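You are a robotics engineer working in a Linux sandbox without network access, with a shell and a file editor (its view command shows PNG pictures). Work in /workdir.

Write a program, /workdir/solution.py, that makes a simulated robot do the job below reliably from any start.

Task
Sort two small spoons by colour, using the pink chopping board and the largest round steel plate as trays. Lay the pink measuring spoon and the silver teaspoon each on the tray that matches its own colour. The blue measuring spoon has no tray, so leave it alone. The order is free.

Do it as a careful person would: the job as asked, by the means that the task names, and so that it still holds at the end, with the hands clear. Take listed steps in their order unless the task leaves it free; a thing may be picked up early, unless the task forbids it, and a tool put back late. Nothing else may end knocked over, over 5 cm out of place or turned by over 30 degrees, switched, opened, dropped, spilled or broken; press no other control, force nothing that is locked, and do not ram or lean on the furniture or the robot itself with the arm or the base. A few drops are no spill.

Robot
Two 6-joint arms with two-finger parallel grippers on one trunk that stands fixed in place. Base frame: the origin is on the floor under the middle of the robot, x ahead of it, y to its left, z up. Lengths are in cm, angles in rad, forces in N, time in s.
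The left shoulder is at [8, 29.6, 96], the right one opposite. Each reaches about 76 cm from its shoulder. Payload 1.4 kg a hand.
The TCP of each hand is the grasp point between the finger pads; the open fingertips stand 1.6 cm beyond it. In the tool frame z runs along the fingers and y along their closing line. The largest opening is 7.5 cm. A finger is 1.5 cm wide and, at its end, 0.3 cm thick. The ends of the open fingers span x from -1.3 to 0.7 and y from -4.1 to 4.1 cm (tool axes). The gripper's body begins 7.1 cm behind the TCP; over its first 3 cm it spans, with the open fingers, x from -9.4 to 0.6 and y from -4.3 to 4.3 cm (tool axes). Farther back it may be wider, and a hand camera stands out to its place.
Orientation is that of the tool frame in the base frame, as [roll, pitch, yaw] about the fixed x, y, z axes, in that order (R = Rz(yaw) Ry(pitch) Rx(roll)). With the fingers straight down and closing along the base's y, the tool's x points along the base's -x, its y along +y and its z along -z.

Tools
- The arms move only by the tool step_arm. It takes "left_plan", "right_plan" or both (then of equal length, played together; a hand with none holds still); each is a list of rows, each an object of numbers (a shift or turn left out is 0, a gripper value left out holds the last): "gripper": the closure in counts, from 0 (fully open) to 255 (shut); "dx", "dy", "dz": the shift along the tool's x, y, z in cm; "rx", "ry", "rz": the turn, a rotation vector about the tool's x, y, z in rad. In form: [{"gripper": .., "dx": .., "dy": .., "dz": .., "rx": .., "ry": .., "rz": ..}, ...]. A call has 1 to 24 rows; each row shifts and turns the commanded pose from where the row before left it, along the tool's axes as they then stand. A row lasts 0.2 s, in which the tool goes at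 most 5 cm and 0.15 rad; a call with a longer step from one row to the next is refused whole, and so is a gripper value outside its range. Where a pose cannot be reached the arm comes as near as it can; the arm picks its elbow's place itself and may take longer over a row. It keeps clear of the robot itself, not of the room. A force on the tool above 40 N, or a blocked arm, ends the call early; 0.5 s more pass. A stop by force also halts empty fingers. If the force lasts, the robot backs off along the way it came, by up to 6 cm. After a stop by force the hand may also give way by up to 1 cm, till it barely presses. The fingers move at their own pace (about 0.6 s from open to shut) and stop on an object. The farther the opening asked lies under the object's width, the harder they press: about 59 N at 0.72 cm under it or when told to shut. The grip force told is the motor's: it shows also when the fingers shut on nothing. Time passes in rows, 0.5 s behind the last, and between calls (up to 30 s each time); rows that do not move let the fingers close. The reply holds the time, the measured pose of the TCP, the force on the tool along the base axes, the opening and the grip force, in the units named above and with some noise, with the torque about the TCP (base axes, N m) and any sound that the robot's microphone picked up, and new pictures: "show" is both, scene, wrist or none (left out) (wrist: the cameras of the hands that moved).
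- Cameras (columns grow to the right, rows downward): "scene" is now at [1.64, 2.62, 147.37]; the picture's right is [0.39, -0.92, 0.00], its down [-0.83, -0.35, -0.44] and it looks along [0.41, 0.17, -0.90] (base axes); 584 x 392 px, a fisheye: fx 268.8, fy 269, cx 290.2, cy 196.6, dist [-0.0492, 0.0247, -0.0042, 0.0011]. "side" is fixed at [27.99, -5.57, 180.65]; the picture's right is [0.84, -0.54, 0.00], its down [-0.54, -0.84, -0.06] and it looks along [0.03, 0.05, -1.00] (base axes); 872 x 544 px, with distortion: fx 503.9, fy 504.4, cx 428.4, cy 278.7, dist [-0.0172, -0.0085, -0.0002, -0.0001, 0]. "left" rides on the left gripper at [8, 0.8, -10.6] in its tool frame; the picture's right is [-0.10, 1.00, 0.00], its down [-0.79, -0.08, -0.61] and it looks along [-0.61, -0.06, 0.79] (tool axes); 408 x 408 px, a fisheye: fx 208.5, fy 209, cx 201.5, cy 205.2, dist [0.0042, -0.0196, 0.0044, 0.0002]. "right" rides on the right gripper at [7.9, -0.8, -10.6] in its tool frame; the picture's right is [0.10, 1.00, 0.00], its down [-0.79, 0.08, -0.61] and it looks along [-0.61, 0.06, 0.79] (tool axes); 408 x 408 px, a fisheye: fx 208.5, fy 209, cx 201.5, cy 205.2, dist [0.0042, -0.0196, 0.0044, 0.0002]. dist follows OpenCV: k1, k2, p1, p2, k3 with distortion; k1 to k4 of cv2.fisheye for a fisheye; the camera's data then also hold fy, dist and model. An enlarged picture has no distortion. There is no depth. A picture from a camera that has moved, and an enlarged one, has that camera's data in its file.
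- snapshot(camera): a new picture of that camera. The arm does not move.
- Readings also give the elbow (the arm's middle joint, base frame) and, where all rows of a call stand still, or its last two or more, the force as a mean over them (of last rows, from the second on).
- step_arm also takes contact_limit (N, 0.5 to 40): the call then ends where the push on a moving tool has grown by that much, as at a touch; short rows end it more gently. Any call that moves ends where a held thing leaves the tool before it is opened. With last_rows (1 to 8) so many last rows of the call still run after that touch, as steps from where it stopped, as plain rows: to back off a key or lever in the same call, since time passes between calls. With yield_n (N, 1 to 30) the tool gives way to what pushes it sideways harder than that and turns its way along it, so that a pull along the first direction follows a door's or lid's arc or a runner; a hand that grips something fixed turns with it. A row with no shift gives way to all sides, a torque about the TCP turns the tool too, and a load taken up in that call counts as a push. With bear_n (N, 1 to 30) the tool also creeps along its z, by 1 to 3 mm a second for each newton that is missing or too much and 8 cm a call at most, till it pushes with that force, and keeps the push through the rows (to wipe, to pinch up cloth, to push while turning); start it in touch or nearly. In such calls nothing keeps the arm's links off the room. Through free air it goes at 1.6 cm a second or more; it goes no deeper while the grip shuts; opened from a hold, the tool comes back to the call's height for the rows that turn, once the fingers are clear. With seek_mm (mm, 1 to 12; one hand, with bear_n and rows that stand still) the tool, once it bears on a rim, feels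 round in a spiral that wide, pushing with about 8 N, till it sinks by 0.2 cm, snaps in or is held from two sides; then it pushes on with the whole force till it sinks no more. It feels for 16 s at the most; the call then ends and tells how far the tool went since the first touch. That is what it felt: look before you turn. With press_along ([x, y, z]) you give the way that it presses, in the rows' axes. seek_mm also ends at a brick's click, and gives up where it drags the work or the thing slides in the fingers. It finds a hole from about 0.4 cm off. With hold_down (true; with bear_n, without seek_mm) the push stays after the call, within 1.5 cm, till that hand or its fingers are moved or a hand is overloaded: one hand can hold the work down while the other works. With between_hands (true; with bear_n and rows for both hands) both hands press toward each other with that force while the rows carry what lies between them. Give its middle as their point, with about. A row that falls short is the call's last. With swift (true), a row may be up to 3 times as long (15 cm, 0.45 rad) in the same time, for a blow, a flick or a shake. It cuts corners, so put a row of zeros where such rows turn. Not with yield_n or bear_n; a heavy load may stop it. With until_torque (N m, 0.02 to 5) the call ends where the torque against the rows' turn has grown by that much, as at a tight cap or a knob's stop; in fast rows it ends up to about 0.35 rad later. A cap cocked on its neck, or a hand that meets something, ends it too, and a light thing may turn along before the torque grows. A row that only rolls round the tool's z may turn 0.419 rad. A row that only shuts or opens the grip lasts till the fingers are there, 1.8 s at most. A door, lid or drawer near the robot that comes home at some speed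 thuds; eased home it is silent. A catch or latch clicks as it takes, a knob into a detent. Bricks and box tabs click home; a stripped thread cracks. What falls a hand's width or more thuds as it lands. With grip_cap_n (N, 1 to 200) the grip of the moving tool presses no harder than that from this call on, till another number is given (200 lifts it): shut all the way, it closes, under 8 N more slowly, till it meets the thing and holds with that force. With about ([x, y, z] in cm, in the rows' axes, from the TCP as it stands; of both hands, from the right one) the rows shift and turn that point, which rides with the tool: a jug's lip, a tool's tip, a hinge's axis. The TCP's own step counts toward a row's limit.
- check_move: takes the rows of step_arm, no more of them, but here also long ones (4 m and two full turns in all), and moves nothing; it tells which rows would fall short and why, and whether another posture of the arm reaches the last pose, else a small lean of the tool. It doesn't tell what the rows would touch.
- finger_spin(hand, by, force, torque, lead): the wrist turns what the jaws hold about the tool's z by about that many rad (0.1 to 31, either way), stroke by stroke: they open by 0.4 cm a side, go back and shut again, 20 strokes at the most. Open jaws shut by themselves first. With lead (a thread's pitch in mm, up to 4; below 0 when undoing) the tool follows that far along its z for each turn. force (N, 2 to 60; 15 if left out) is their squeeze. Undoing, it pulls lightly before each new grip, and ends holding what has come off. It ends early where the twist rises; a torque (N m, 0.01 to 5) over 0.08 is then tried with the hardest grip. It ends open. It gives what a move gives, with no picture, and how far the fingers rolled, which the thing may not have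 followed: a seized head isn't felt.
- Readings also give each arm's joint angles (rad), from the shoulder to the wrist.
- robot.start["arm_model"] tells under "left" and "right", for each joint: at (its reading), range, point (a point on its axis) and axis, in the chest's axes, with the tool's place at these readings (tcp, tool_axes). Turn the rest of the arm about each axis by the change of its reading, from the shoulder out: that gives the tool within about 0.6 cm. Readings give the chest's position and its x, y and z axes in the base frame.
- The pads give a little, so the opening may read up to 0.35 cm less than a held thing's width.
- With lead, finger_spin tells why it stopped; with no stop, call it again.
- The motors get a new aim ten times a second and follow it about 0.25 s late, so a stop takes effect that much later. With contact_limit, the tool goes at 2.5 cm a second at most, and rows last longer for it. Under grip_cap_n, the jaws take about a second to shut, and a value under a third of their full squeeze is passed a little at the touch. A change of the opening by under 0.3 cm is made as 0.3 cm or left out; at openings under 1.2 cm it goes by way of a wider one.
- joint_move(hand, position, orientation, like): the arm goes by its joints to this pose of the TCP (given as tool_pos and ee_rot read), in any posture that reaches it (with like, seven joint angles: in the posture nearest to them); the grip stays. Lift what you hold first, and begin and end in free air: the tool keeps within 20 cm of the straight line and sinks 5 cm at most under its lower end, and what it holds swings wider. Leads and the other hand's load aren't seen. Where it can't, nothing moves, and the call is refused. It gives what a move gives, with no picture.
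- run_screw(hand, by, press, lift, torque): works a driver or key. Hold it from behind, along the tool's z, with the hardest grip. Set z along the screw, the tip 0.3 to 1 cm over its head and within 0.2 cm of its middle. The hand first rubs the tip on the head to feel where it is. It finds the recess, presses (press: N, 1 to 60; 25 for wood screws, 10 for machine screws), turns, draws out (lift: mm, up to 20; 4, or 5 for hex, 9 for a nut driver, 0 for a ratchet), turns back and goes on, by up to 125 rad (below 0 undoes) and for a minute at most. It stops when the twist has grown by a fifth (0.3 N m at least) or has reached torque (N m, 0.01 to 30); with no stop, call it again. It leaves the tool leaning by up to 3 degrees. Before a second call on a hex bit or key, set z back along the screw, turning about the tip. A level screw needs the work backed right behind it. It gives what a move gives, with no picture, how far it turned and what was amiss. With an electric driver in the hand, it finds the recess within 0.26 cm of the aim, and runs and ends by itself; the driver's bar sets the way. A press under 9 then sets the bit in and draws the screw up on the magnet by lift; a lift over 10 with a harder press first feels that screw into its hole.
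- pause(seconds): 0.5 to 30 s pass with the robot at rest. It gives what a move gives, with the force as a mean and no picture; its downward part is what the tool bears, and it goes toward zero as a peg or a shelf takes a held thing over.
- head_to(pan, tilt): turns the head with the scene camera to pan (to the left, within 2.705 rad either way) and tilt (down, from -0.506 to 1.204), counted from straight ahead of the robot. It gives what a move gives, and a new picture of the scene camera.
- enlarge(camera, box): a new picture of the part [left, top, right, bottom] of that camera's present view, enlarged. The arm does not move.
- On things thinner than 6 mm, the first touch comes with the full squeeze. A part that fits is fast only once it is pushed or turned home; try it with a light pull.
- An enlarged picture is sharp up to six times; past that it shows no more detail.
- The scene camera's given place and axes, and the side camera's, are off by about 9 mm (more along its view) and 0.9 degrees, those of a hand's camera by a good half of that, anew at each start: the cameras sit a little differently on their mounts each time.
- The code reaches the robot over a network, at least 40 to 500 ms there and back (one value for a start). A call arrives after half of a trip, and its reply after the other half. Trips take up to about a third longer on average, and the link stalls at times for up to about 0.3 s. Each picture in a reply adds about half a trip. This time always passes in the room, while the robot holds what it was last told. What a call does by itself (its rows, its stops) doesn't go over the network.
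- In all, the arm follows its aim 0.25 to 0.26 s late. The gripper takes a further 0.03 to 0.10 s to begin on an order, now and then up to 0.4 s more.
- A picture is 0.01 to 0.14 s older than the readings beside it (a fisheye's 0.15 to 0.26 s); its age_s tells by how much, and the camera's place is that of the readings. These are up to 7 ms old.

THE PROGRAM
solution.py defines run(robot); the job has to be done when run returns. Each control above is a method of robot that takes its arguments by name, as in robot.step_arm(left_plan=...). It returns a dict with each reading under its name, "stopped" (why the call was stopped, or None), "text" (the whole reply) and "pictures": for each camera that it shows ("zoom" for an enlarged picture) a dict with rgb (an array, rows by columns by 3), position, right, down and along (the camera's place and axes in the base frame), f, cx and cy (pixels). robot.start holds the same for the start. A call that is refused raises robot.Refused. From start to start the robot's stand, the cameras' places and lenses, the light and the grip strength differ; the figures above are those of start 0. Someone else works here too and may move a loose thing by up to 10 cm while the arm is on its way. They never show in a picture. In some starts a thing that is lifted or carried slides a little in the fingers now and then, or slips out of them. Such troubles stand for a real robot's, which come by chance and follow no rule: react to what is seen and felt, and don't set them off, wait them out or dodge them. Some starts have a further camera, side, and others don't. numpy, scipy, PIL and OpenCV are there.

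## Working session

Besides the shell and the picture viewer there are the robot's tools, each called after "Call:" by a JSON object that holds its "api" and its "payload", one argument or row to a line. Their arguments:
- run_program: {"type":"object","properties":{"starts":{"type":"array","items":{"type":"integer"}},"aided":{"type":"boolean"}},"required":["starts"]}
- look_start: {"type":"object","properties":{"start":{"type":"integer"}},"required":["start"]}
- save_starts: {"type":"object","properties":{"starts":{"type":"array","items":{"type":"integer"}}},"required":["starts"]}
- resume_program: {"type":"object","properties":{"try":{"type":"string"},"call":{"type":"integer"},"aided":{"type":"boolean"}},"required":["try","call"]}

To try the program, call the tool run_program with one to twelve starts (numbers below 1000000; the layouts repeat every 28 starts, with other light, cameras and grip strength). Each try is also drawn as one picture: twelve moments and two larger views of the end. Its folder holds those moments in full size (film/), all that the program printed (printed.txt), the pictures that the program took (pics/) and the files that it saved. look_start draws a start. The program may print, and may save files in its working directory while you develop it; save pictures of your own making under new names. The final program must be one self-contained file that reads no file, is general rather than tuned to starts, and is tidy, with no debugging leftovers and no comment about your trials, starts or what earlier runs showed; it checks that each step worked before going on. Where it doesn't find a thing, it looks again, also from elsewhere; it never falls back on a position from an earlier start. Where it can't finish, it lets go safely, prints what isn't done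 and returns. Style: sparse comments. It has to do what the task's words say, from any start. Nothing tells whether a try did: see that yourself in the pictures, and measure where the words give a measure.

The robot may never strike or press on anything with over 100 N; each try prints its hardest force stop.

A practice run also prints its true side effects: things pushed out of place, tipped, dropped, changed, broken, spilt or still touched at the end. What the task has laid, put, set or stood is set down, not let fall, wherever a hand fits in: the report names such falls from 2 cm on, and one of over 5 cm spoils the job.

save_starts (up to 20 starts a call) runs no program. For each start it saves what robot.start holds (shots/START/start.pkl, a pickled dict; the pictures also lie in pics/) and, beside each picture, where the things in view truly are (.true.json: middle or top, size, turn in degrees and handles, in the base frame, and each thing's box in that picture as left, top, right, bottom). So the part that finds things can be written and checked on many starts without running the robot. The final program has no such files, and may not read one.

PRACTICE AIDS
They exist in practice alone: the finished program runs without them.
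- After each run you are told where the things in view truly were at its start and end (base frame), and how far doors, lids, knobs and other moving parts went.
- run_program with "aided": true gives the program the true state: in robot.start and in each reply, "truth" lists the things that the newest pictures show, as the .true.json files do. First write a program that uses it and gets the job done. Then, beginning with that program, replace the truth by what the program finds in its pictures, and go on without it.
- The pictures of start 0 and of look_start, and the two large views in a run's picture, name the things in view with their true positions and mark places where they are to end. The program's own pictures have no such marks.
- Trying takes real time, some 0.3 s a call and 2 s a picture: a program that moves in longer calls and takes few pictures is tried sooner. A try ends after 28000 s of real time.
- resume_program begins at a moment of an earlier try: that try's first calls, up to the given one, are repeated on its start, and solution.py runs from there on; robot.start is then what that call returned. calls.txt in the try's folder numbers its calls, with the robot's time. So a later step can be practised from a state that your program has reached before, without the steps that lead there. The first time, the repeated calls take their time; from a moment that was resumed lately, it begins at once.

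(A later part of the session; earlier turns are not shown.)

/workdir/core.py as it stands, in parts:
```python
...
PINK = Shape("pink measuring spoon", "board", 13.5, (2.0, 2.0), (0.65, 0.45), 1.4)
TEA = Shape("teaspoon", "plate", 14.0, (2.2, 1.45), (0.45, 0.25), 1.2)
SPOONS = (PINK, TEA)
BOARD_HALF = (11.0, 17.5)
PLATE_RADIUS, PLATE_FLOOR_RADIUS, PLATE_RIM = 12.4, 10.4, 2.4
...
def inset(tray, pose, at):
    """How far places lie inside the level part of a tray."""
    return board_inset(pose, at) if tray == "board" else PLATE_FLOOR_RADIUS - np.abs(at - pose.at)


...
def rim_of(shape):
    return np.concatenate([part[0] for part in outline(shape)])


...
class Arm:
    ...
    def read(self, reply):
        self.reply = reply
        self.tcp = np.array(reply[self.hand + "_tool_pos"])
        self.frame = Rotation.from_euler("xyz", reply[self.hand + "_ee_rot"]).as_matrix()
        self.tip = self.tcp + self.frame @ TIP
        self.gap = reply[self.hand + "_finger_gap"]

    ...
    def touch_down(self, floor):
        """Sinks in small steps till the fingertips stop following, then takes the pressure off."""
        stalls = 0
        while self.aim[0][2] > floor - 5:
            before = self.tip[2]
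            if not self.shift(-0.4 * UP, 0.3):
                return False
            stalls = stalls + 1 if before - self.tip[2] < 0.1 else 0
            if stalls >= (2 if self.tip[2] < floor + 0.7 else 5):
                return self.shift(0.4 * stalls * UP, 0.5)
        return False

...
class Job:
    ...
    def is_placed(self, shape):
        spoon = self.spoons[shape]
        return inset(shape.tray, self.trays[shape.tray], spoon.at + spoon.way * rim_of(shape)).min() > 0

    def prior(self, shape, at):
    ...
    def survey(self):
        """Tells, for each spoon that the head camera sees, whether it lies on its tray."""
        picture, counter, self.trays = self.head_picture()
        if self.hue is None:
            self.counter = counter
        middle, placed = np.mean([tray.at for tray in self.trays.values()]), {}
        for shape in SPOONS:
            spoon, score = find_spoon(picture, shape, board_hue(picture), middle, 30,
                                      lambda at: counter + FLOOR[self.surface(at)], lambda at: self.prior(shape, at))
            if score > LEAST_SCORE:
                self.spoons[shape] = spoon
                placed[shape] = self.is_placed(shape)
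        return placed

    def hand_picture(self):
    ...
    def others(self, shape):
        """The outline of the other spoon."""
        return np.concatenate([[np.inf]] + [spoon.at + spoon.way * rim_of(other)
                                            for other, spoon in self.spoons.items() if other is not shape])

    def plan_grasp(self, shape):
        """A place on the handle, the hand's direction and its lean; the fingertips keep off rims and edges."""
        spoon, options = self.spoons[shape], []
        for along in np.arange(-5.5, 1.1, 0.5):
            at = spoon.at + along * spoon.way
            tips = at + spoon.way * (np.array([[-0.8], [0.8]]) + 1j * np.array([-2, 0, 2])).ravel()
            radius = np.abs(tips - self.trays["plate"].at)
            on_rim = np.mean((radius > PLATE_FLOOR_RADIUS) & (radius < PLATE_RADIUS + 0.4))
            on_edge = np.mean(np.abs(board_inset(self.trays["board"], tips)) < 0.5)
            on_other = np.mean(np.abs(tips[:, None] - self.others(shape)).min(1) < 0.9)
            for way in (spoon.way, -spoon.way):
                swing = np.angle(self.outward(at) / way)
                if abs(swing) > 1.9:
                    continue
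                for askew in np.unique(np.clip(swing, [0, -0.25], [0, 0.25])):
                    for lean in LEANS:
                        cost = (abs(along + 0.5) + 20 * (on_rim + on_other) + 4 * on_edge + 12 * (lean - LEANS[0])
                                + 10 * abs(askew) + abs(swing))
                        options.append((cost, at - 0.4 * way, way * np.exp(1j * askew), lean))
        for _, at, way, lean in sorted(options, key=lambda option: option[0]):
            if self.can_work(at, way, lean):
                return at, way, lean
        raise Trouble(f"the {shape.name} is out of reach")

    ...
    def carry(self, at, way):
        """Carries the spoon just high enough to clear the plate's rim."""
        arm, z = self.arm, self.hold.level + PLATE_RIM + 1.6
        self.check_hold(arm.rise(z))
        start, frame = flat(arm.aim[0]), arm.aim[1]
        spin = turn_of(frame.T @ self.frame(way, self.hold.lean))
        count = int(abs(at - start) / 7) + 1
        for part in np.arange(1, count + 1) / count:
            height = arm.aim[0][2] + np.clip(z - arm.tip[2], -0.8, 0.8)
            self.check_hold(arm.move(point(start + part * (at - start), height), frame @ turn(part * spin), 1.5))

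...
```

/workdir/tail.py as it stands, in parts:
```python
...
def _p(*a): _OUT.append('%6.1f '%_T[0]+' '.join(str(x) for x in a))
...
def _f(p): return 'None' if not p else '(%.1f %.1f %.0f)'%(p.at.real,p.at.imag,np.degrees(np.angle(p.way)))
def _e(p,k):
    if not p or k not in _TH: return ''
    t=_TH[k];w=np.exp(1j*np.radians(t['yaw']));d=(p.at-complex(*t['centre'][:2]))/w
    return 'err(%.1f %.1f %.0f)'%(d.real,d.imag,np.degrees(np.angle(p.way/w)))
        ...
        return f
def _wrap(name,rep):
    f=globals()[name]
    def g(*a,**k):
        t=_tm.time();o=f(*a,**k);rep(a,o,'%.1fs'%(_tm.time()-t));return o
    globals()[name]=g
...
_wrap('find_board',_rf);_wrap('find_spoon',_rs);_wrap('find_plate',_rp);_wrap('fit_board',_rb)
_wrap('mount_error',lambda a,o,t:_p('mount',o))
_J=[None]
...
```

View /workdir/v/a.png

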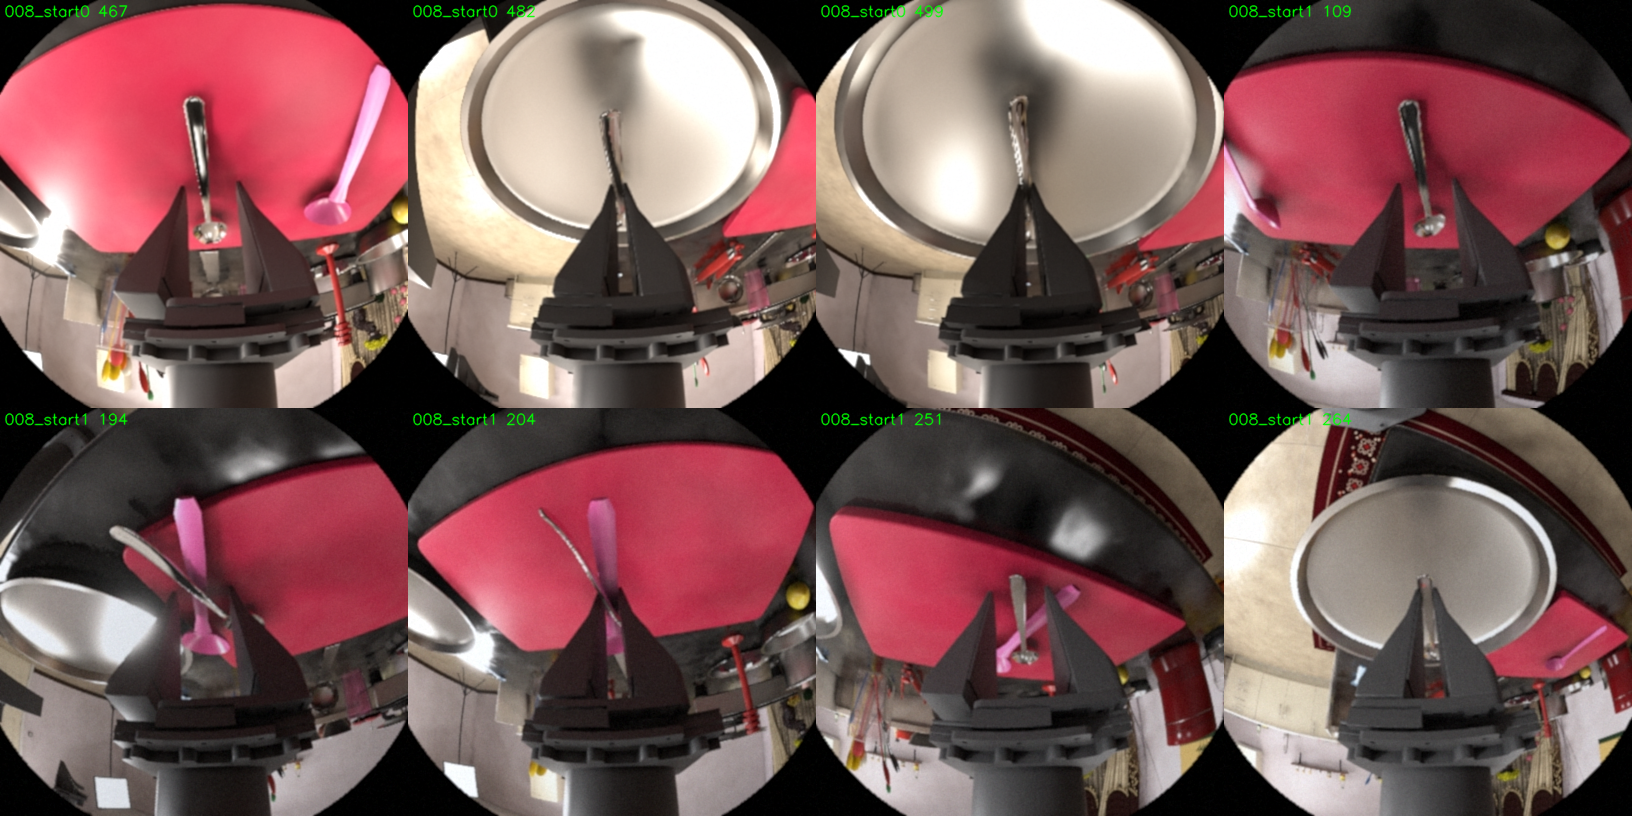

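```bash
cd /workdir && awk '$1>=14 && $1<=80' runs/008_start2/trace.txt | cut -c1-150; grep -h 'spoon tea hand' runs/008_start2/trace.txt | head -20
```

```text
  14.5    #6 l 13 [49.82 20.76 86.55] F [2.6, 0.1, -0.2] gap 3.36 0.0  
  15.5    #7 l 2 [49.82 20.76 86.52] F [-2.4, 1.4, 1.1] gap 3.36 0.2  
  15.5 mount [ 0.52 -0.36  0.38]
  16.5    #8 l 2 [49.82 20.76 86.52] F [-1.3, 0.5, 0.5] gap 3.36 0.0  
  16.5 board~ (60.4 14.6 135) err(1.9 -0.5 180) 0.1s
  16.5 board (59.9 15.3 134) err(1.1 -0.4 179) z 76.47 [1.14 2.44 0.  ] 0.0s
  16.5 PICK pink measuring spoon
  17.9    #9 l 3 [49.81 20.75 86.52] F [-2.1, 0.8, 0.1] gap 3.36 0.0  
  17.9 PLAN_GRASP pink measuring spoon
  17.9   plan (40.4-4j) -48.0 [18.] 0.0s
  20.3    #10 l 9 [38.21 -1.51 83.31] F [-5.5, 6.4, 1.3] gap 3.36 0.0  
  21.3    #11 l 2 [38.21 -1.51 83.32] F [-3.9, 3.5, 0.0] gap 3.36 0.0  
  21.3 plate (35.2 -5.4 0) err(1.7 -2.0 45) 0.0s
  21.3 spoon pink hand (42.2 -6.4 -44) 0.62 err(3.6 -1.4 1) 0.4s
  21.3 PLAN_GRASP pink measuring spoon
  21.3   plan (41.5-5.8j) -44.0 [18.] 0.0s
  23.0    #12 l 3 [41.78 -5.72 79.05] F [-7.2, 7.1, 1.3] gap 3.36 0.0  
  23.9    #13 l 2 [41.79 -5.73 79.06] F [-3.3, 4.9, 0.1] gap 3.36 0.0  
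  23.9 spoon pink hand (41.7 -6.0 -48) 0.75 err(2.9 -1.4 -3) 0.4s
  25.4    #14 l 2 [41.78 -5.77 78.77] F [-3.6, 4.0, 0.9] gap 3.36 0.1  
  26.4    #15 l 2 [41.86 -5.91 78.58] F [-0.1, 0.9, 1.0] gap 3.36 0.0  
  27.4    #16 l 2 [41.88 -5.95 78.24] F [-1.3, 1.5, 1.6] gap 3.36 0.0  
  28.4    #17 l 2 [41.97 -6.02 77.86] F [-1.9, 1.1, 2.3] gap 3.36 0.0  
  29.3    #18 l 2 [41.94 -5.98 77.42] F [0.4, 0.8, 1.1] gap 3.36 0.0  
  30.5    #19 l 2 [41.92 -6.01 77.14] F [-0.1, 0.8, 0.9] gap 3.36 0.1  
  31.5    #20 l 2 [41.94 -6.04 76.99] F [1.1, 0.3, 2.6] gap 3.36 0.0  
  32.5    #21 l 2 [41.96 -6.06 76.97] F [-0.2, 0.5, 4.2] gap 3.36 0.1  
  33.5    #22 l 2 [42.1  -6.27 76.93] F [0.6, -0.8, 6.0] gap 3.36 0.1  
  34.5    #23 l 2 [42.22 -6.38 76.91] F [2.4, -2.5, 6.8] gap 3.36 0.0  
  35.4    #24 l 2 [42.5  -6.62 76.89] F [-1.6, 2.1, 8.0] gap 3.36 0.2  
  36.4    #25 l 2 [42.61 -6.72 76.89] F [-0.6, 2.2, 8.0] gap 3.36 0.1  
  38.0    #26 l 5 [42.69 -6.68 77.03] F [-1.5, 1.0, 1.4] gap 3.36 0.0  
  39.0       TRUTH pink [41.3, -3.5, 77.3] -45.0 20 [75.7, 78.8]
  39.0       TRUTH plate [36.1, -3.5, 77.2] -45.0 0 [76.0, 78.4]
  39.0    #27 l 2 [42.63 -6.71 77.02] F [-2.4, 2.3, 1.8] gap 3.36 0.0  
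  39.0 spoon pink hand (42.8 -6.9 -49) 0.72 err(3.5 -1.4 -4) 0.5s
  42.7    #28 l 7 [42.24 -6.38 76.97] F [-1.0, 1.0, 2.5] gap 0.3 28.6  
  42.7 PLACE
  42.7 PLAN_SPOT
  42.7   plan (61.2+19.6j) -29.0 [] 0.1s
  42.7 CARRY
  43.9    #29 l 3 [41.26 -5.3  77.37] F [0.5, 0.9, -3.2] gap 0.3 27.9  
  45.1    #30 l 3 [41.39 -5.37 80.25] F [0.8, 0.3, -2.5] gap 0.3 28.8  
  46.7    #31 l 5 [45.3  -0.58 80.39] F [7.7, -6.7, -1.3] gap 0.3 28.4  
  48.3    #32 l 5 [49.26  4.54 80.74] F [-5.4, 3.2, -0.3] gap 0.3 28.1  
  50.0    #33 l 5 [53.34  9.44 80.39] F [-11.0, 5.0, -0.7] gap 0.3 28.9  
  51.5    #34 l 5 [57.37 14.42 79.97] F [-11.1, 2.3, -0.5] gap 0.3 29.2  
  53.1    #35 l 5 [61.28 19.58 79.93] F [-12.3, 1.0, -1.2] gap 0.3 28.6  
  54.1       TRUTH pink [59.5, 20.5, 80.5] -15.0 87 [77.9, 83.1]
  54.1       TRUTH plate [36.4, -3.8, 77.2] -45.0 0 [76.0, 78.4]
  54.1    #36 l 2 [61.29 19.6  79.95] F [-7.5, 1.2, 0.0] gap 0.3 28.3  
  54.1 board~ (61.7 16.5 134) err(1.5 1.7 179) 0.1s
  54.1 PLAN_SPOT
  54.1   plan (61.1+19j) -44.0 [] 0.2s
  54.1 CARRY
  56.1    #37 l 3 [61.35 19.07 79.97] F [6.0, -1.1, -0.5] gap 0.3 28.6  
  57.1    #38 l 2 [61.33 19.11 79.92] F [0.8, -0.8, -0.1] gap 0.3 28.6  
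  57.1 board~ (61.9 16.1 134) err(1.9 1.6 179) 0.1s
  58.2    #39 l 2 [61.24 19.31 79.34] F [-6.1, 0.5, 1.1] gap 0.3 28.3  
  59.2    #40 l 2 [61.33 19.18 79.17] F [2.6, -0.7, 0.8] gap 0.3 28.6  
  60.2    #41 l 2 [61.19 19.19 78.4 ] F [5.0, 0.1, -0.4] gap 0.3 28.7  
  61.4    #42 l 2 [61.21 19.24 78.37] F [12.4, -2.5, 3.0] gap 0.3 28.5  
  62.5    #43 l 2 [61.31 19.28 78.36] F [7.2, -1.4, 1.2] gap 0.3 28.6  
  63.4    #44 l 2 [61.38 19.23 78.19] F [6.2, -0.8, 4.0] gap 0.3 28.3  
  64.4    #45 l 2 [61.37 19.23 78.16] F [5.4, -1.1, 3.9] gap 0.3 28.6  
  65.4    #46 l 2 [61.36 19.19 78.14] F [10.7, -0.8, 4.8] gap 0.3 28.8  
  66.4    #47 l 2 [61.35 19.18 78.04] F [8.4, -0.6, 6.6] gap 0.3 28.8  
  67.3    #48 l 2 [61.33 19.22 78.  ] F [4.6, -0.4, 7.1] gap 0.3 29.4  
  68.3    #49 l 2 [61.34 19.23 77.98] F [7.8, -0.4, 8.1] gap 0.3 28.3  
  69.9    #50 l 5 [61.47 19.22 78.22] F [-5.2, 0.8, 0.8] gap 0.3 28.7  
  70.9       TRUTH pink [59.7, 20.5, 78.8] -30.0 86 [76.1, 81.4]
  70.9    #51 l 2 [61.46 19.18 78.2 ] F [-5.3, 0.3, 1.9] gap 0.3 28.4  
  70.9 board~ (61.7 16.3 134) err(1.6 1.6 179) 0.1s
  70.9 RELEASE
  72.4    #52 l 3 [61.63 19.16 78.19] F [0.8, -0.4, 0.6] gap 1.31 0.0  
  73.8    #53 l 3 [61.57 19.2  78.07] F [-6.1, 0.3, 1.2] gap 2.82 0.6  
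  74.8    #54 l 2 [61.53 19.19 79.36] F [3.1, -0.6, -0.5] gap 2.82 0.1  
  75.6    #55 l 1 [61.41 19.15 79.61] F [-9.6, 1.7, -0.6] gap 2.82 0.1  
  75.6 WITHDRAW
  76.8    #56 l 3 [58.16 19.88 84.65] F [10.8, -1.7, 0.9] gap 2.82 0.1  
  79.6    #57 l 11 [24.06 44.03 97.7 ] F [2.7, 0.5, 0.1] gap 2.82 0.1  
  79.6 SURVEY
  90.3 spoon tea hand (57.8 13.0 -45) 0.65 err(1.2 -0.5 0) 0.5s
  93.7 spoon tea hand (44.9 1.4 120) 0.56 err(0.3 -17.8 165) 0.5s
  97.0 spoon tea hand (58.6 11.8 -46) 0.58 err(2.6 -0.8 -1) 0.5s
 100.5 spoon tea hand (57.8 13.3 -45) 0.66 err(1.0 -0.3 0) 0.5s
 103.1 spoon tea hand (57.9 13.1 -46) 0.59 err(1.2 -0.4 -1) 0.5s
 118.0 spoon tea hand (72.5 26.4 -47) 0.59 err(2.2 19.4 -2) 0.5s
 125.5 spoon tea hand (57.3 13.6 119) 0.51 err(0.4 -0.5 164) 0.5s
 129.1 spoon tea hand (57.7 13.1 -45) 0.77 err(1.1 -0.5 -0) 0.5s
 131.9 spoon tea hand (57.8 13.0 -46) 0.62 err(1.2 -0.5 -1) 0.5s
 135.3 spoon tea hand (72.6 26.5 -50) 0.58 err(2.1 19.5 -5) 0.5s
 141.8 spoon tea hand (83.0 17.9 -56) 0.49 err(15.5 20.8 -11) 0.5s
 158.5 spoon tea hand (57.9 12.9 -45) 0.65 err(1.3 -0.5 -0) 0.5s
 162.2 spoon tea hand (44.7 1.5 120) 0.56 err(0.1 -17.9 165) 0.5s
 165.5 spoon tea hand (58.7 11.8 -45) 0.59 err(2.7 -0.7 -0) 0.5s
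 169.0 spoon tea hand (58.0 13.1 -45) 0.64 err(1.3 -0.3 -0) 0.5s
 171.7 spoon tea hand (57.8 13.1 -46) 0.58 err(1.1 -0.4 -1) 0.5s
 186.7 spoon tea hand (72.5 26.3 -51) 0.57 err(2.2 19.3 -6) 0.5s
 193.8 spoon tea hand (59.0 29.4 -138) 0.60 err(-9.5 12.0 -93) 0.5s
 199.1 spoon tea hand (57.7 14.8 -40) 0.70 err(-0.1 0.7 5) 0.5s
 204.4 spoon tea hand (58.1 13.0 -45) 0.68 err(1.4 -0.3 0) 0.5s
```

```bash
cd /workdir && python - <<'E'
s=open('core.py').read()
def rep(a,b):
    global s
    assert s.count(a)==1,(s.count(a),a)
    s=s.replace(a,b)
rep("SPOONS = (PINK, TEA)","SPOONS = (TEA, PINK)")
rep("if stalls >= (2 if self.tip[2] < floor + 0.7 else 5):","if stalls >= (2 if self.tip[2] < floor + 1 else 3 if self.tip[2] < floor + 1.8 else 5):")
rep('''        spoon = self.spoons[shape]
        return inset(shape.tray, self.trays[shape.tray], spoon.at + spoon.way * rim_of(shape)).min() > 0
''','''        """Whether a spoon lies wholly on its tray and clear of the other."""
        rim = self.spoons[shape].at + self.spoons[shape].way * rim_of(shape)
        return (inset(shape.tray, self.trays[shape.tray], rim).min() > 0
                and np.abs(rim[:, None] - self.others(shape)).min() > 0.8)
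''')
rep('''        middle, placed = np.mean([tray.at for tray in self.trays.values()]), {}''','''        middle, seen = np.mean([tray.at for tray in self.trays.values()]), []''')
rep('''                placed[shape] = self.is_placed(shape)
        return placed
''','''                seen.append(shape)
        return {shape: self.is_placed(shape) for shape in seen}
''')
rep('''        arm, z = self.arm, self.hold.level + PLATE_RIM + 1.6
''','''        arm, z = self.arm, self.hold.level + PLATE_RIM + self.hold.shape.bowl[1] + 0.6
''')
rep('''        count = int(abs(at - start) / 7) + 1
        for part in np.arange(1, count + 1) / count:
            height = arm.aim[0][2] + np.clip(z - arm.tip[2], -0.8, 0.8)
''','''        length = abs(at - start) + 0.1
        for part in np.r_[np.arange(2, length - 1, 4) / length, 1]:
            sag = z - arm.tip[2]
            height = arm.aim[0][2] + np.clip(sag if sag > 0 else sag / 2, -0.4, 0.8)
''')
rep("on_other = np.mean(np.abs(tips[:, None] - self.others(shape)).min(1) < 0.9)","on_other = np.abs(tips[:, None] - self.others(shape)).min() < 0.9")
rep("20 * (on_rim + on_other) + 4 * on_edge","20 * on_rim + 10 * on_other + 4 * on_edge")
open('core.py','w').write(s)
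t=open('tail.py').read()
t=t.replace("_wrap('mount_error'","""import os as _os
_ORACLE=True
_fs=find_spoon
def find_spoon(picture,shape,hue,near,reach,floor_at,prior):
    o=_fs(picture,shape,hue,near,reach,floor_at,prior)
    k='pink' if shape is PINK else 'tea'
    if _ORACLE and k in _TH:
        t=_TH[k];c=complex(*t['centre'][:2]);w=np.exp(1j*np.radians(t['yaw']))
        if (abs(o[0].at-c)>5 or abs(o[0].way-w)>0.4) and abs(c-near)<reach+3 and t['centre'][2]>70:
            o=_LOWFS(picture,shape,hue,c,3,floor_at,lambda at:-0.3*np.maximum(np.abs(at-c)-3.5,0))
            o=(o[0],max(o[1],0.6));_p('ORACLE',_f(o[0]),_e(o[0],k))
    return o
_wrap('mount_error'""")
t=t.replace("def _wrap(name,rep):","_LOWFS=find_spoon\ndef _wrap(name,rep):")
open('tail.py','w').write(t)
E
cat core.py tail.py > solution.py && python -c "import solution"
```

```text
(no output)
```

Call:
{"api": "run_program", "payload": {
  "starts": [2,3,4,5,6,7,8,9,10,11,12,13],
  "aided": true
}}

```text
start 2: the program ran to its end; ended at 156 s after 118 calls; force stops 0; side effects: none; picture: runs/009_start2/film.png
truly, at the start (base frame, cm): measuring spoon middle [40.6, -2.9, 77.2], turned -45.0 degrees; chopping board middle [59.4, 16.3, 76.6], turned -45.0 degrees; teaspoon middle [57.3, 14.2, 77.9], turned -45.0 degrees; large steel plate middle [35.4, -2.8, 77.2], turned -45.0 degrees; measuring spoon middle [50.7, -22.4, 76.6], turned -45.0 degrees; long spoon middle [63.2, -21.9, 88.0], turned -151.0 degrees; small spoon middle [61.3, -19.3, 82.3], turned -134.0 degrees; long spoon middle [66.5, -17.4, 88.0], turned 73.0 degrees; long spoon middle [65.4, -23.9, 88.0], turned -163.0 degrees; long spoon middle [65.0, -22.2, 86.1], turned -116.0 degrees; small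 spoon middle [64.1, -16.0, 81.4], turned 45.0 degrees
truly, at the end (base frame, cm): measuring spoon middle [57.7, 17.8, 78.1], turned -46.0 degrees; chopping board middle [59.4, 16.3, 76.6], turned -45.0 degrees; teaspoon middle [33.4, -3.8, 77.1], turned -59.0 degrees; large steel plate middle [35.1, -3.4, 77.2], turned -44.0 degrees; measuring spoon middle [50.7, -22.4, 76.6], turned -45.0 degrees; long spoon middle [63.2, -21.9, 88.0], turned -151.0 degrees
truly, parts that move: mixer safety pin slides from 0 (shut) to 4 (open) mm: -0 at the start, -0 to -0 on the way, -0 at the end; mixer drive coupling turns from 0 (shut) to 360 (open) degrees: 0 at the start, 0 to 0 on the way, 0 at the end
Done: both spoons lie on their trays.

start 3: the program ran to its end; ended at 208 s after 135 calls; force stops 0; side effects: none; picture: runs/009_start3/film.png
truly, at the start (base frame, cm): measuring spoon middle [37.1, 0.7, 77.2], turned -45.0 degrees; chopping board middle [55.9, 19.8, 76.6], turned -45.0 degrees; teaspoon middle [53.7, 17.7, 77.9], turned -45.0 degrees; large steel plate middle [31.8, 0.7, 77.2], turned -45.0 degrees; measuring spoon middle [47.2, -18.9, 76.6], turned -45.0 degrees; long spoon middle [59.7, -18.4, 88.0], turned -151.0 degrees; small spoon middle [57.8, -15.7, 82.3], turned -134.0 degrees; long spoon middle [63.0, -13.9, 88.0], turned 73.0 degrees; long spoon middle [61.5, -18.7, 86.1], turned -116.0 degrees; small spoon middle [60.6, -12.5, 81.4], turned 45.0 degrees; long spoon middle [61.9, -20.4, 88.0], turned -163.0 degrees; long spoon middle [63.9, -21.7, 87.0], turned -118.0 degrees; drink stirrer middle [66.0, -16.3, 89.8], turned 56.0 degrees; cutlery caddy middle [63.1, -17.8, 83.4], turned -45.0 degrees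; drink stirrer middle [65.7, -23.5, 88.4], turned -136.0 degrees; long spoon middle [66.7, -18.3, 87.4], turned 16.0 degrees
truly, at the end (base frame, cm): measuring spoon middle [54.8, 21.5, 78.1], turned -44.0 degrees; chopping board middle [55.9, 19.8, 76.6], turned -45.0 degrees; teaspoon middle [31.4, -1.2, 77.1], turned -61.0 degrees; large steel plate middle [32.2, 0.8, 77.2], turned -45.0 degrees; measuring spoon middle [47.2, -18.9, 76.6], turned -45.0 degrees
truly, parts that move: mixer rotor turns from 0 (shut) to 360 (open) degrees: 0 at the start, 0 to 0 on the way, 0 at the end
Done: both spoons lie on their trays.

start 4: the program ran to its end; ended at 185 s after 126 calls; force stops 0; side effects: none; picture: runs/009_start4/film.png
truly, at the start (base frame, cm): measuring spoon middle [44.2, 0.7, 77.2], turned -45.0 degrees; chopping board middle [62.9, 19.8, 76.6], turned -45.0 degrees; teaspoon middle [60.8, 17.7, 77.9], turned -45.0 degrees; large steel plate middle [38.9, 0.7, 77.2], turned -45.0 degrees; measuring spoon middle [54.3, -18.9, 76.6], turned -45.0 degrees; small spoon middle [64.9, -15.7, 82.3], turned -134.0 degrees; long spoon middle [66.7, -18.4, 88.0], turned -151.0 degrees; long spoon middle [68.5, -18.7, 86.1], turned -116.0 degrees; long spoon middle [68.9, -20.4, 88.0], turned -163.0 degrees; small spoon middle [67.7, -12.5, 81.4], turned 45.0 degrees; long spoon middle [70.0, -13.9, 88.0], turned 73.0 degrees
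truly, at the end (base frame, cm): measuring spoon middle [58.7, 19.1, 78.1], turned -46.0 degrees; chopping board middle [62.9, 19.8, 76.6], turned -45.0 degrees; teaspoon middle [38.5, 0.1, 77.1], turned -64.0 degrees; large steel plate middle [39.6, 1.0, 77.2], turned -46.0 degrees
truly, parts that move: mixer safety pin slides from 0 (shut) to 4 (open) mm: -0 at the start, -0 to -0 on the way, -0 at the end; mixer drive coupling turns from 0 (shut) to 360 (open) degrees: 0 at the start, 0 to 0 on the way, 0 at the end
Done: both spoons lie on their trays.

start 5: the program ran to its end; ended at 156 s after 120 calls; force stops 0; side effects: none; picture: runs/009_start5/film.png
truly, at the start (base frame, cm): measuring spoon middle [40.6, -2.9, 77.2], turned -45.0 degrees; chopping board middle [59.4, 16.3, 76.6], turned -45.0 degrees; teaspoon middle [57.3, 14.1, 77.9], turned -45.0 degrees; large steel plate middle [35.4, -2.8, 77.2], turned -45.0 degrees; measuring spoon middle [50.7, -22.5, 76.6], turned -45.0 degrees; small spoon middle [61.3, -19.3, 82.3], turned -134.0 degrees; long spoon middle [63.2, -21.9, 88.0], turned -151.0 degrees; small spoon middle [64.1, -16.1, 81.4], turned 45.0 degrees; long spoon middle [66.5, -17.4, 88.0], turned 73.0 degrees; long spoon middle [65.0, -22.3, 86.1], turned -116.0 degrees; long spoon middle [65.4, -24.0, 88.0], turned -163.0 degrees; cutlery caddy middle [66.6, -21.4, 83.4], turned -45.0 degrees; long spoon middle [67.4, -25.3, 87.0], turned -118.0 degrees; drink stirrer middle [69.5, -19.8, 89.8], turned 56.0 degrees; drink stirrer middle [69.2, -27.1, 88.4], turned -136.0 degrees; long spoon middle [70.2, -21.9, 87.4], turned 16.0 degrees
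truly, at the end (base frame, cm): measuring spoon middle [57.6, 18.1, 78.1], turned -45.0 degrees; chopping board middle [59.4, 16.3, 76.6], turned -45.0 degrees; teaspoon middle [34.6, -3.5, 77.1], turned -61.0 degrees; large steel plate middle [35.9, -2.8, 77.2], turned -47.0 degrees; measuring spoon middle [50.7, -22.5, 76.6], turned -45.0 degrees; long spoon middle [63.2, -21.9, 88.0], turned -151.0 degrees
truly, parts that move: mixer safety pin slides from 0 (shut) to 4 (open) mm: -0 at the start, -0 to -0 on the way, -0 at the end; mixer drive coupling turns from 0 (shut) to 360 (open) degrees: 0 at the start, 0 to 0 on the way, 0 at the end
Done: both spoons lie on their trays.

start 6: the program ran to its end; ended at 168 s after 117 calls; force stops 0; side effects: none; picture: runs/009_start6/film.png
truly, at the start (base frame, cm): measuring spoon middle [37.1, 0.7, 77.2], turned -45.0 degrees; chopping board middle [55.9, 19.8, 76.6], turned -45.0 degrees; teaspoon middle [53.7, 17.7, 77.9], turned -45.0 degrees; large steel plate middle [31.8, 0.7, 77.2], turned -45.0 degrees; measuring spoon middle [47.2, -18.9, 76.6], turned -45.0 degrees; small spoon middle [57.8, -15.7, 82.3], turned -134.0 degrees; long spoon middle [59.7, -18.4, 88.0], turned -151.0 degrees; long spoon middle [61.5, -18.7, 86.1], turned -116.0 degrees; small spoon middle [60.6, -12.5, 81.4], turned 45.0 degrees; long spoon middle [63.0, -13.9, 88.0], turned 73.0 degrees; long spoon middle [61.9, -20.4, 88.0], turned -163.0 degrees; cutlery caddy middle [63.1, -17.8, 83.4], turned -45.0 degrees; long spoon middle [63.9, -21.8, 87.0], turned -118.0 degrees; drink stirrer middle [66.0, -16.3, 89.8], turned 56.0 degrees; drink stirrer middle [65.7, -23.6, 88.4], turned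 -136.0 degrees; long spoon middle [65.7, -24.3, 88.0], turned -97.0 degrees
truly, at the end (base frame, cm): measuring spoon middle [54.7, 21.1, 78.1], turned -42.0 degrees; chopping board middle [55.9, 19.8, 76.6], turned -45.0 degrees; teaspoon middle [30.0, -0.4, 77.1], turned -61.0 degrees; large steel plate middle [32.8, 0.5, 77.2], turned -46.0 degrees; measuring spoon middle [47.2, -18.9, 76.6], turned -45.0 degrees; long spoon middle [59.7, -18.4, 88.0], turned -151.0 degrees; long spoon middle [61.9, -20.4, 88.0], turned -163.0 degrees
truly, parts that move: mixer safety pin slides from 0 (shut) to 4 (open) mm: -0 at the start, -0 to -0 on the way, -0 at the end; mixer drive coupling turns from 0 (shut) to 360 (open) degrees: 0 at the start, 0 to 0 on the way, 0 at the end
Done: both spoons lie on their trays.

start 7: the program ran to its end; ended at 176 s after 118 calls; force stops 0; side effects: none; picture: runs/009_start7/film.png
truly, at the start (base frame, cm): measuring spoon middle [44.2, 0.7, 77.2], turned -45.0 degrees; chopping board middle [62.9, 19.8, 76.6], turned -45.0 degrees; teaspoon middle [60.8, 17.7, 77.9], turned -45.0 degrees; large steel plate middle [38.9, 0.7, 77.2], turned -45.0 degrees; measuring spoon middle [54.3, -18.9, 76.6], turned -45.0 degrees; small spoon middle [64.9, -15.7, 82.3], turned -134.0 degrees; long spoon middle [66.7, -18.4, 88.0], turned -151.0 degrees; long spoon middle [68.5, -18.7, 86.1], turned -116.0 degrees; long spoon middle [68.9, -20.4, 88.0], turned -163.0 degrees; long spoon middle [70.0, -13.9, 88.0], turned 73.0 degrees; cutlery caddy middle [70.1, -17.8, 83.4], turned -45.0 degrees; long spoon middle [71.0, -21.8, 87.0], turned -118.0 degrees; drink stirrer middle [73.1, -16.3,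 89.8], turned 56.0 degrees; drink stirrer middle [72.7, -23.6, 88.4], turned -136.0 degrees; long spoon middle [72.7, -24.3, 88.0], turned -97.0 degrees; long spoon middle [73.8, -18.4, 87.4], turned 16.0 degrees
truly, at the end (base frame, cm): measuring spoon middle [59.6, 19.8, 78.1], turned -45.0 degrees; chopping board middle [62.9, 19.8, 76.6], turned -45.0 degrees; teaspoon middle [38.8, -0.2, 77.1], turned -44.0 degrees; large steel plate middle [39.8, 1.2, 77.2], turned -45.0 degrees
truly, parts that move: mixer safety pin slides from 0 (shut) to 4 (open) mm: -0 at the start, -0 to -0 on the way, -0 at the end; mixer drive coupling turns from 0 (shut) to 360 (open) degrees: 0 at the start, 0 to 0 on the way, 0 at the end
Done: both spoons lie on their trays.

start 8: the program ran to its end; ended at 184 s after 123 calls; force stops 0; side effects: none; picture: runs/009_start8/film.png
truly, at the start (base frame, cm): measuring spoon middle [40.6, -2.9, 77.2], turned -45.0 degrees; chopping board middle [59.4, 16.3, 76.6], turned -45.0 degrees; teaspoon middle [57.3, 14.2, 77.9], turned -45.0 degrees; large steel plate middle [35.4, -2.8, 77.2], turned -45.0 degrees; measuring spoon middle [50.7, -22.4, 76.6], turned -45.0 degrees; long spoon middle [63.2, -21.9, 88.0], turned -151.0 degrees; long spoon middle [65.4, -23.9, 88.0], turned -163.0 degrees; long spoon middle [65.0, -22.2, 86.1], turned -116.0 degrees; long spoon middle [67.4, -25.3, 87.0], turned -118.0 degrees; small spoon middle [61.3, -19.3, 82.3], turned -134.0 degrees; drink stirrer middle [69.2, -27.1, 88.4], turned -136.0 degrees; long spoon middle [69.2, -27.8, 88.0], turned -97.0 degrees
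truly, at the end (base frame, cm): measuring spoon middle [59.1, 17.1, 78.1], turned -44.0 degrees; chopping board middle [59.4, 16.3, 76.6], turned -45.0 degrees; teaspoon middle [34.4, -5.2, 77.1], turned -49.0 degrees; large steel plate middle [35.1, -3.3, 77.2], turned -44.0 degrees; measuring spoon middle [50.7, -22.4, 76.6], turned -45.0 degrees
truly, parts that move: mixer safety pin slides from 0 (shut) to 4 (open) mm: -0 at the start, -0 to -0 on the way, -0 at the end; mixer drive coupling turns from 0 (shut) to 360 (open) degrees: 0 at the start, 0 to 0 on the way, 0 at the end
Done: both spoons lie on their trays.

start 9: the program ran to its end; ended at 164 s after 118 calls; force stops 0; side effects: none; picture: runs/009_start9/film.png
truly, at the start (base frame, cm): measuring spoon middle [37.1, 0.7, 77.2], turned -45.0 degrees; chopping board middle [55.9, 19.8, 76.6], turned -45.0 degrees; teaspoon middle [53.7, 17.7, 77.9], turned -45.0 degrees; large steel plate middle [31.8, 0.7, 77.2], turned -45.0 degrees; measuring spoon middle [47.2, -18.9, 76.6], turned -45.0 degrees; long spoon middle [59.7, -18.4, 88.0], turned -151.0 degrees; small spoon middle [57.8, -15.7, 82.3], turned -134.0 degrees; long spoon middle [61.5, -18.7, 86.1], turned -116.0 degrees; long spoon middle [61.9, -20.4, 88.0], turned -163.0 degrees; long spoon middle [63.0, -13.9, 88.0], turned 73.0 degrees; small spoon middle [60.6, -12.5, 81.4], turned 45.0 degrees; long spoon middle [63.9, -21.8, 87.0], turned -118.0 degrees; drink stirrer middle [66.0, -16.3, 89.8], turned 56.0 degrees; cutlery caddy middle [63.1, -17.8, 83.4], turned -45.0 degrees; drink stirrer middle [65.7, -23.6, 88.4], turned -136.0 degrees; long spoon middle [65.7, -24.3, 88.0], turned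 -97.0 degrees
truly, at the end (base frame, cm): measuring spoon middle [55.3, 20.4, 78.1], turned -44.0 degrees; chopping board middle [55.9, 19.8, 76.6], turned -45.0 degrees; teaspoon middle [30.0, -0.3, 77.1], turned -60.0 degrees; large steel plate middle [31.6, 0.1, 77.2], turned -44.0 degrees; measuring spoon middle [47.2, -18.9, 76.6], turned -45.0 degrees; long spoon middle [59.7, -18.4, 88.0], turned -151.0 degrees; long spoon middle [61.9, -20.4, 88.0], turned -163.0 degrees
truly, parts that move: mixer safety pin slides from 0 (shut) to 4 (open) mm: -0 at the start, -0 to -0 on the way, -0 at the end; mixer drive coupling turns from 0 (shut) to 360 (open) degrees: 0 at the start, 0 to 0 on the way, 0 at the end
Done: both spoons lie on their trays.

start 10: the program ran to its end; ended at 164 s after 115 calls; force stops 0; side effects: none; picture: runs/009_start10/film.png
truly, at the start (base frame, cm): measuring spoon middle [44.2, 0.7, 77.2], turned -45.0 degrees; chopping board middle [62.9, 19.8, 76.6], turned -45.0 degrees; teaspoon middle [60.8, 17.7, 77.9], turned -45.0 degrees; large steel plate middle [38.9, 0.7, 77.2], turned -45.0 degrees; measuring spoon middle [54.3, -18.9, 76.6], turned -45.0 degrees; small spoon middle [64.9, -15.7, 82.3], turned -134.0 degrees; long spoon middle [66.7, -18.4, 88.0], turned -151.0 degrees; small spoon middle [67.7, -12.5, 81.4], turned 45.0 degrees; long spoon middle [68.5, -18.7, 86.1], turned -116.0 degrees; long spoon middle [68.9, -20.4, 88.0], turned -163.0 degrees; long spoon middle [70.0, -13.9, 88.0], turned 73.0 degrees; cutlery caddy middle [70.2, -17.8, 83.4], turned -45.0 degrees; drink stirrer middle [73.1, -16.2, 89.8], turned 56.0 degrees; drink stirrer middle [72.7, -23.5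, 88.4], turned -136.0 degrees; long spoon middle [72.8, -24.2, 88.0], turned -97.0 degrees; long spoon middle [73.8, -18.3, 87.4], turned 16.0 degrees
truly, at the end (base frame, cm): measuring spoon middle [59.1, 19.2, 78.1], turned -46.0 degrees; chopping board middle [62.9, 19.8, 76.6], turned -45.0 degrees; teaspoon middle [36.8, -1.2, 77.1], turned -60.0 degrees; large steel plate middle [38.6, 0.2, 77.2], turned -44.0 degrees
truly, parts that move: mixer safety pin slides from 0 (shut) to 4 (open) mm: -0 at the start, -0 to -0 on the way, -0 at the end; mixer drive coupling turns from 0 (shut) to 360 (open) degrees: 0 at the start, 0 to 0 on the way, 0 at the end; mixer rotor turns from 0 (shut) to 360 (open) degrees: 0 at the start, 0 to 0 on the way, 0 at the end
Done: both spoons lie on their trays.

start 11: the program ran to its end; ended at 249 s after 182 calls; force stops 0; side effects: none; picture: runs/009_start11/film.png
truly, at the start (base frame, cm): measuring spoon middle [40.6, -2.9, 77.2], turned -45.0 degrees; chopping board middle [59.4, 16.3, 76.6], turned -45.0 degrees; teaspoon middle [57.3, 14.2, 77.9], turned -45.0 degrees; large steel plate middle [35.4, -2.8, 77.2], turned -45.0 degrees; measuring spoon middle [50.7, -22.4, 76.6], turned -45.0 degrees; long spoon middle [63.2, -21.9, 88.0], turned -151.0 degrees; long spoon middle [65.4, -23.9, 88.0], turned -163.0 degrees; long spoon middle [65.0, -22.2, 86.1], turned -116.0 degrees; small spoon middle [64.1, -16.0, 81.4], turned 45.0 degrees; long spoon middle [67.4, -25.3, 87.0], turned -118.0 degrees; small spoon middle [61.3, -19.3, 82.3], turned -134.0 degrees; drink stirrer middle [69.2, -27.1, 88.4], turned -136.0 degrees; long spoon middle [66.5, -17.4, 88.0], turned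 73.0 degrees; long spoon middle [69.2, -27.8, 88.0], turned -97.0 degrees
truly, at the end (base frame, cm): measuring spoon middle [56.5, 15.9, 78.1], turned -47.0 degrees; chopping board middle [59.4, 16.3, 76.6], turned -45.0 degrees; teaspoon middle [34.1, -4.1, 77.1], turned -61.0 degrees; large steel plate middle [36.0, -3.0, 77.2], turned -47.0 degrees; measuring spoon middle [50.7, -22.4, 76.6], turned -45.0 degrees
truly, parts that move: mixer safety pin slides from 0 (shut) to 4 (open) mm: -0 at the start, -0 to -0 on the way, -0 at the end; mixer drive coupling turns from 0 (shut) to 360 (open) degrees: 0 at the start, 0 to 0 on the way, 0 at the end; mixer rotor turns from 0 (shut) to 360 (open) degrees: 0 at the start, 0 to 0 on the way, 0 at the end
Looking again: the teaspoon could not be gripped.
Done: both spoons lie on their trays.

start 12: the program ran to its end; ended at 155 s after 115 calls; force stops 0; side effects: none; picture: runs/009_start12/film.png
truly, at the start (base frame, cm): measuring spoon middle [44.2, 0.7, 77.2], turned -45.0 degrees; chopping board middle [62.9, 19.8, 76.6], turned -45.0 degrees; teaspoon middle [60.8, 17.7, 77.9], turned -45.0 degrees; large steel plate middle [38.9, 0.7, 77.2], turned -45.0 degrees; measuring spoon middle [54.3, -18.9, 76.6], turned -45.0 degrees; long spoon middle [66.7, -18.4, 88.0], turned -151.0 degrees; long spoon middle [68.9, -20.4, 88.0], turned -163.0 degrees; long spoon middle [71.0, -21.8, 87.0], turned -118.0 degrees; drink stirrer middle [72.7, -23.6, 88.4], turned -136.0 degrees; long spoon middle [72.7, -24.3, 88.0], turned -97.0 degrees; long spoon middle [68.5, -18.7, 86.1], turned -116.0 degrees; small spoon middle [64.9, -15.7, 82.3], turned -134.0 degrees
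truly, at the end (base frame, cm): measuring spoon middle [55.8, 14.1, 78.1], turned -34.0 degrees; chopping board middle [62.9, 19.8, 76.6], turned -45.0 degrees; teaspoon middle [38.7, 0.8, 77.1], turned -60.0 degrees; large steel plate middle [39.7, 0.7, 77.2], turned -46.0 degrees
truly, parts that move: mixer safety pin slides from 0 (shut) to 4 (open) mm: -0 at the start, -0 to -0 on the way, -0 at the end; mixer drive coupling turns from 0 (shut) to 360 (open) degrees: 0 at the start, 0 to 0 on the way, 0 at the end
Done: both spoons lie on their trays.

start 13: the program ran to its end; ended at 164 s after 119 calls; force stops 0; side effects: none; picture: runs/009_start13/film.png
truly, at the start (base frame, cm): measuring spoon middle [40.6, -2.9, 77.2], turned -45.0 degrees; chopping board middle [59.4, 16.3, 76.6], turned -45.0 degrees; teaspoon middle [57.3, 14.1, 77.9], turned -45.0 degrees; large steel plate middle [35.4, -2.8, 77.2], turned -45.0 degrees; measuring spoon middle [50.7, -22.5, 76.6], turned -45.0 degrees; long spoon middle [63.2, -21.9, 88.0], turned -151.0 degrees; small spoon middle [61.3, -19.3, 82.3], turned -134.0 degrees; long spoon middle [66.5, -17.4, 88.0], turned 73.0 degrees; long spoon middle [65.0, -22.3, 86.1], turned -116.0 degrees; long spoon middle [65.4, -24.0, 88.0], turned -163.0 degrees; small spoon middle [64.1, -16.1, 81.4], turned 45.0 degrees; small lemon middle [78.8, 27.7, 77.7]
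truly, at the end (base frame, cm): measuring spoon middle [58.9, 17.6, 78.0], turned -45.0 degrees; chopping board middle [59.4, 16.3, 76.6], turned -45.0 degrees; teaspoon middle [34.4, -4.4, 77.1], turned -60.0 degrees; large steel plate middle [35.0, -3.2, 77.2], turned -44.0 degrees; measuring spoon middle [50.7, -22.5, 76.6], turned -45.0 degrees
Done: both spoons lie on their trays.
```

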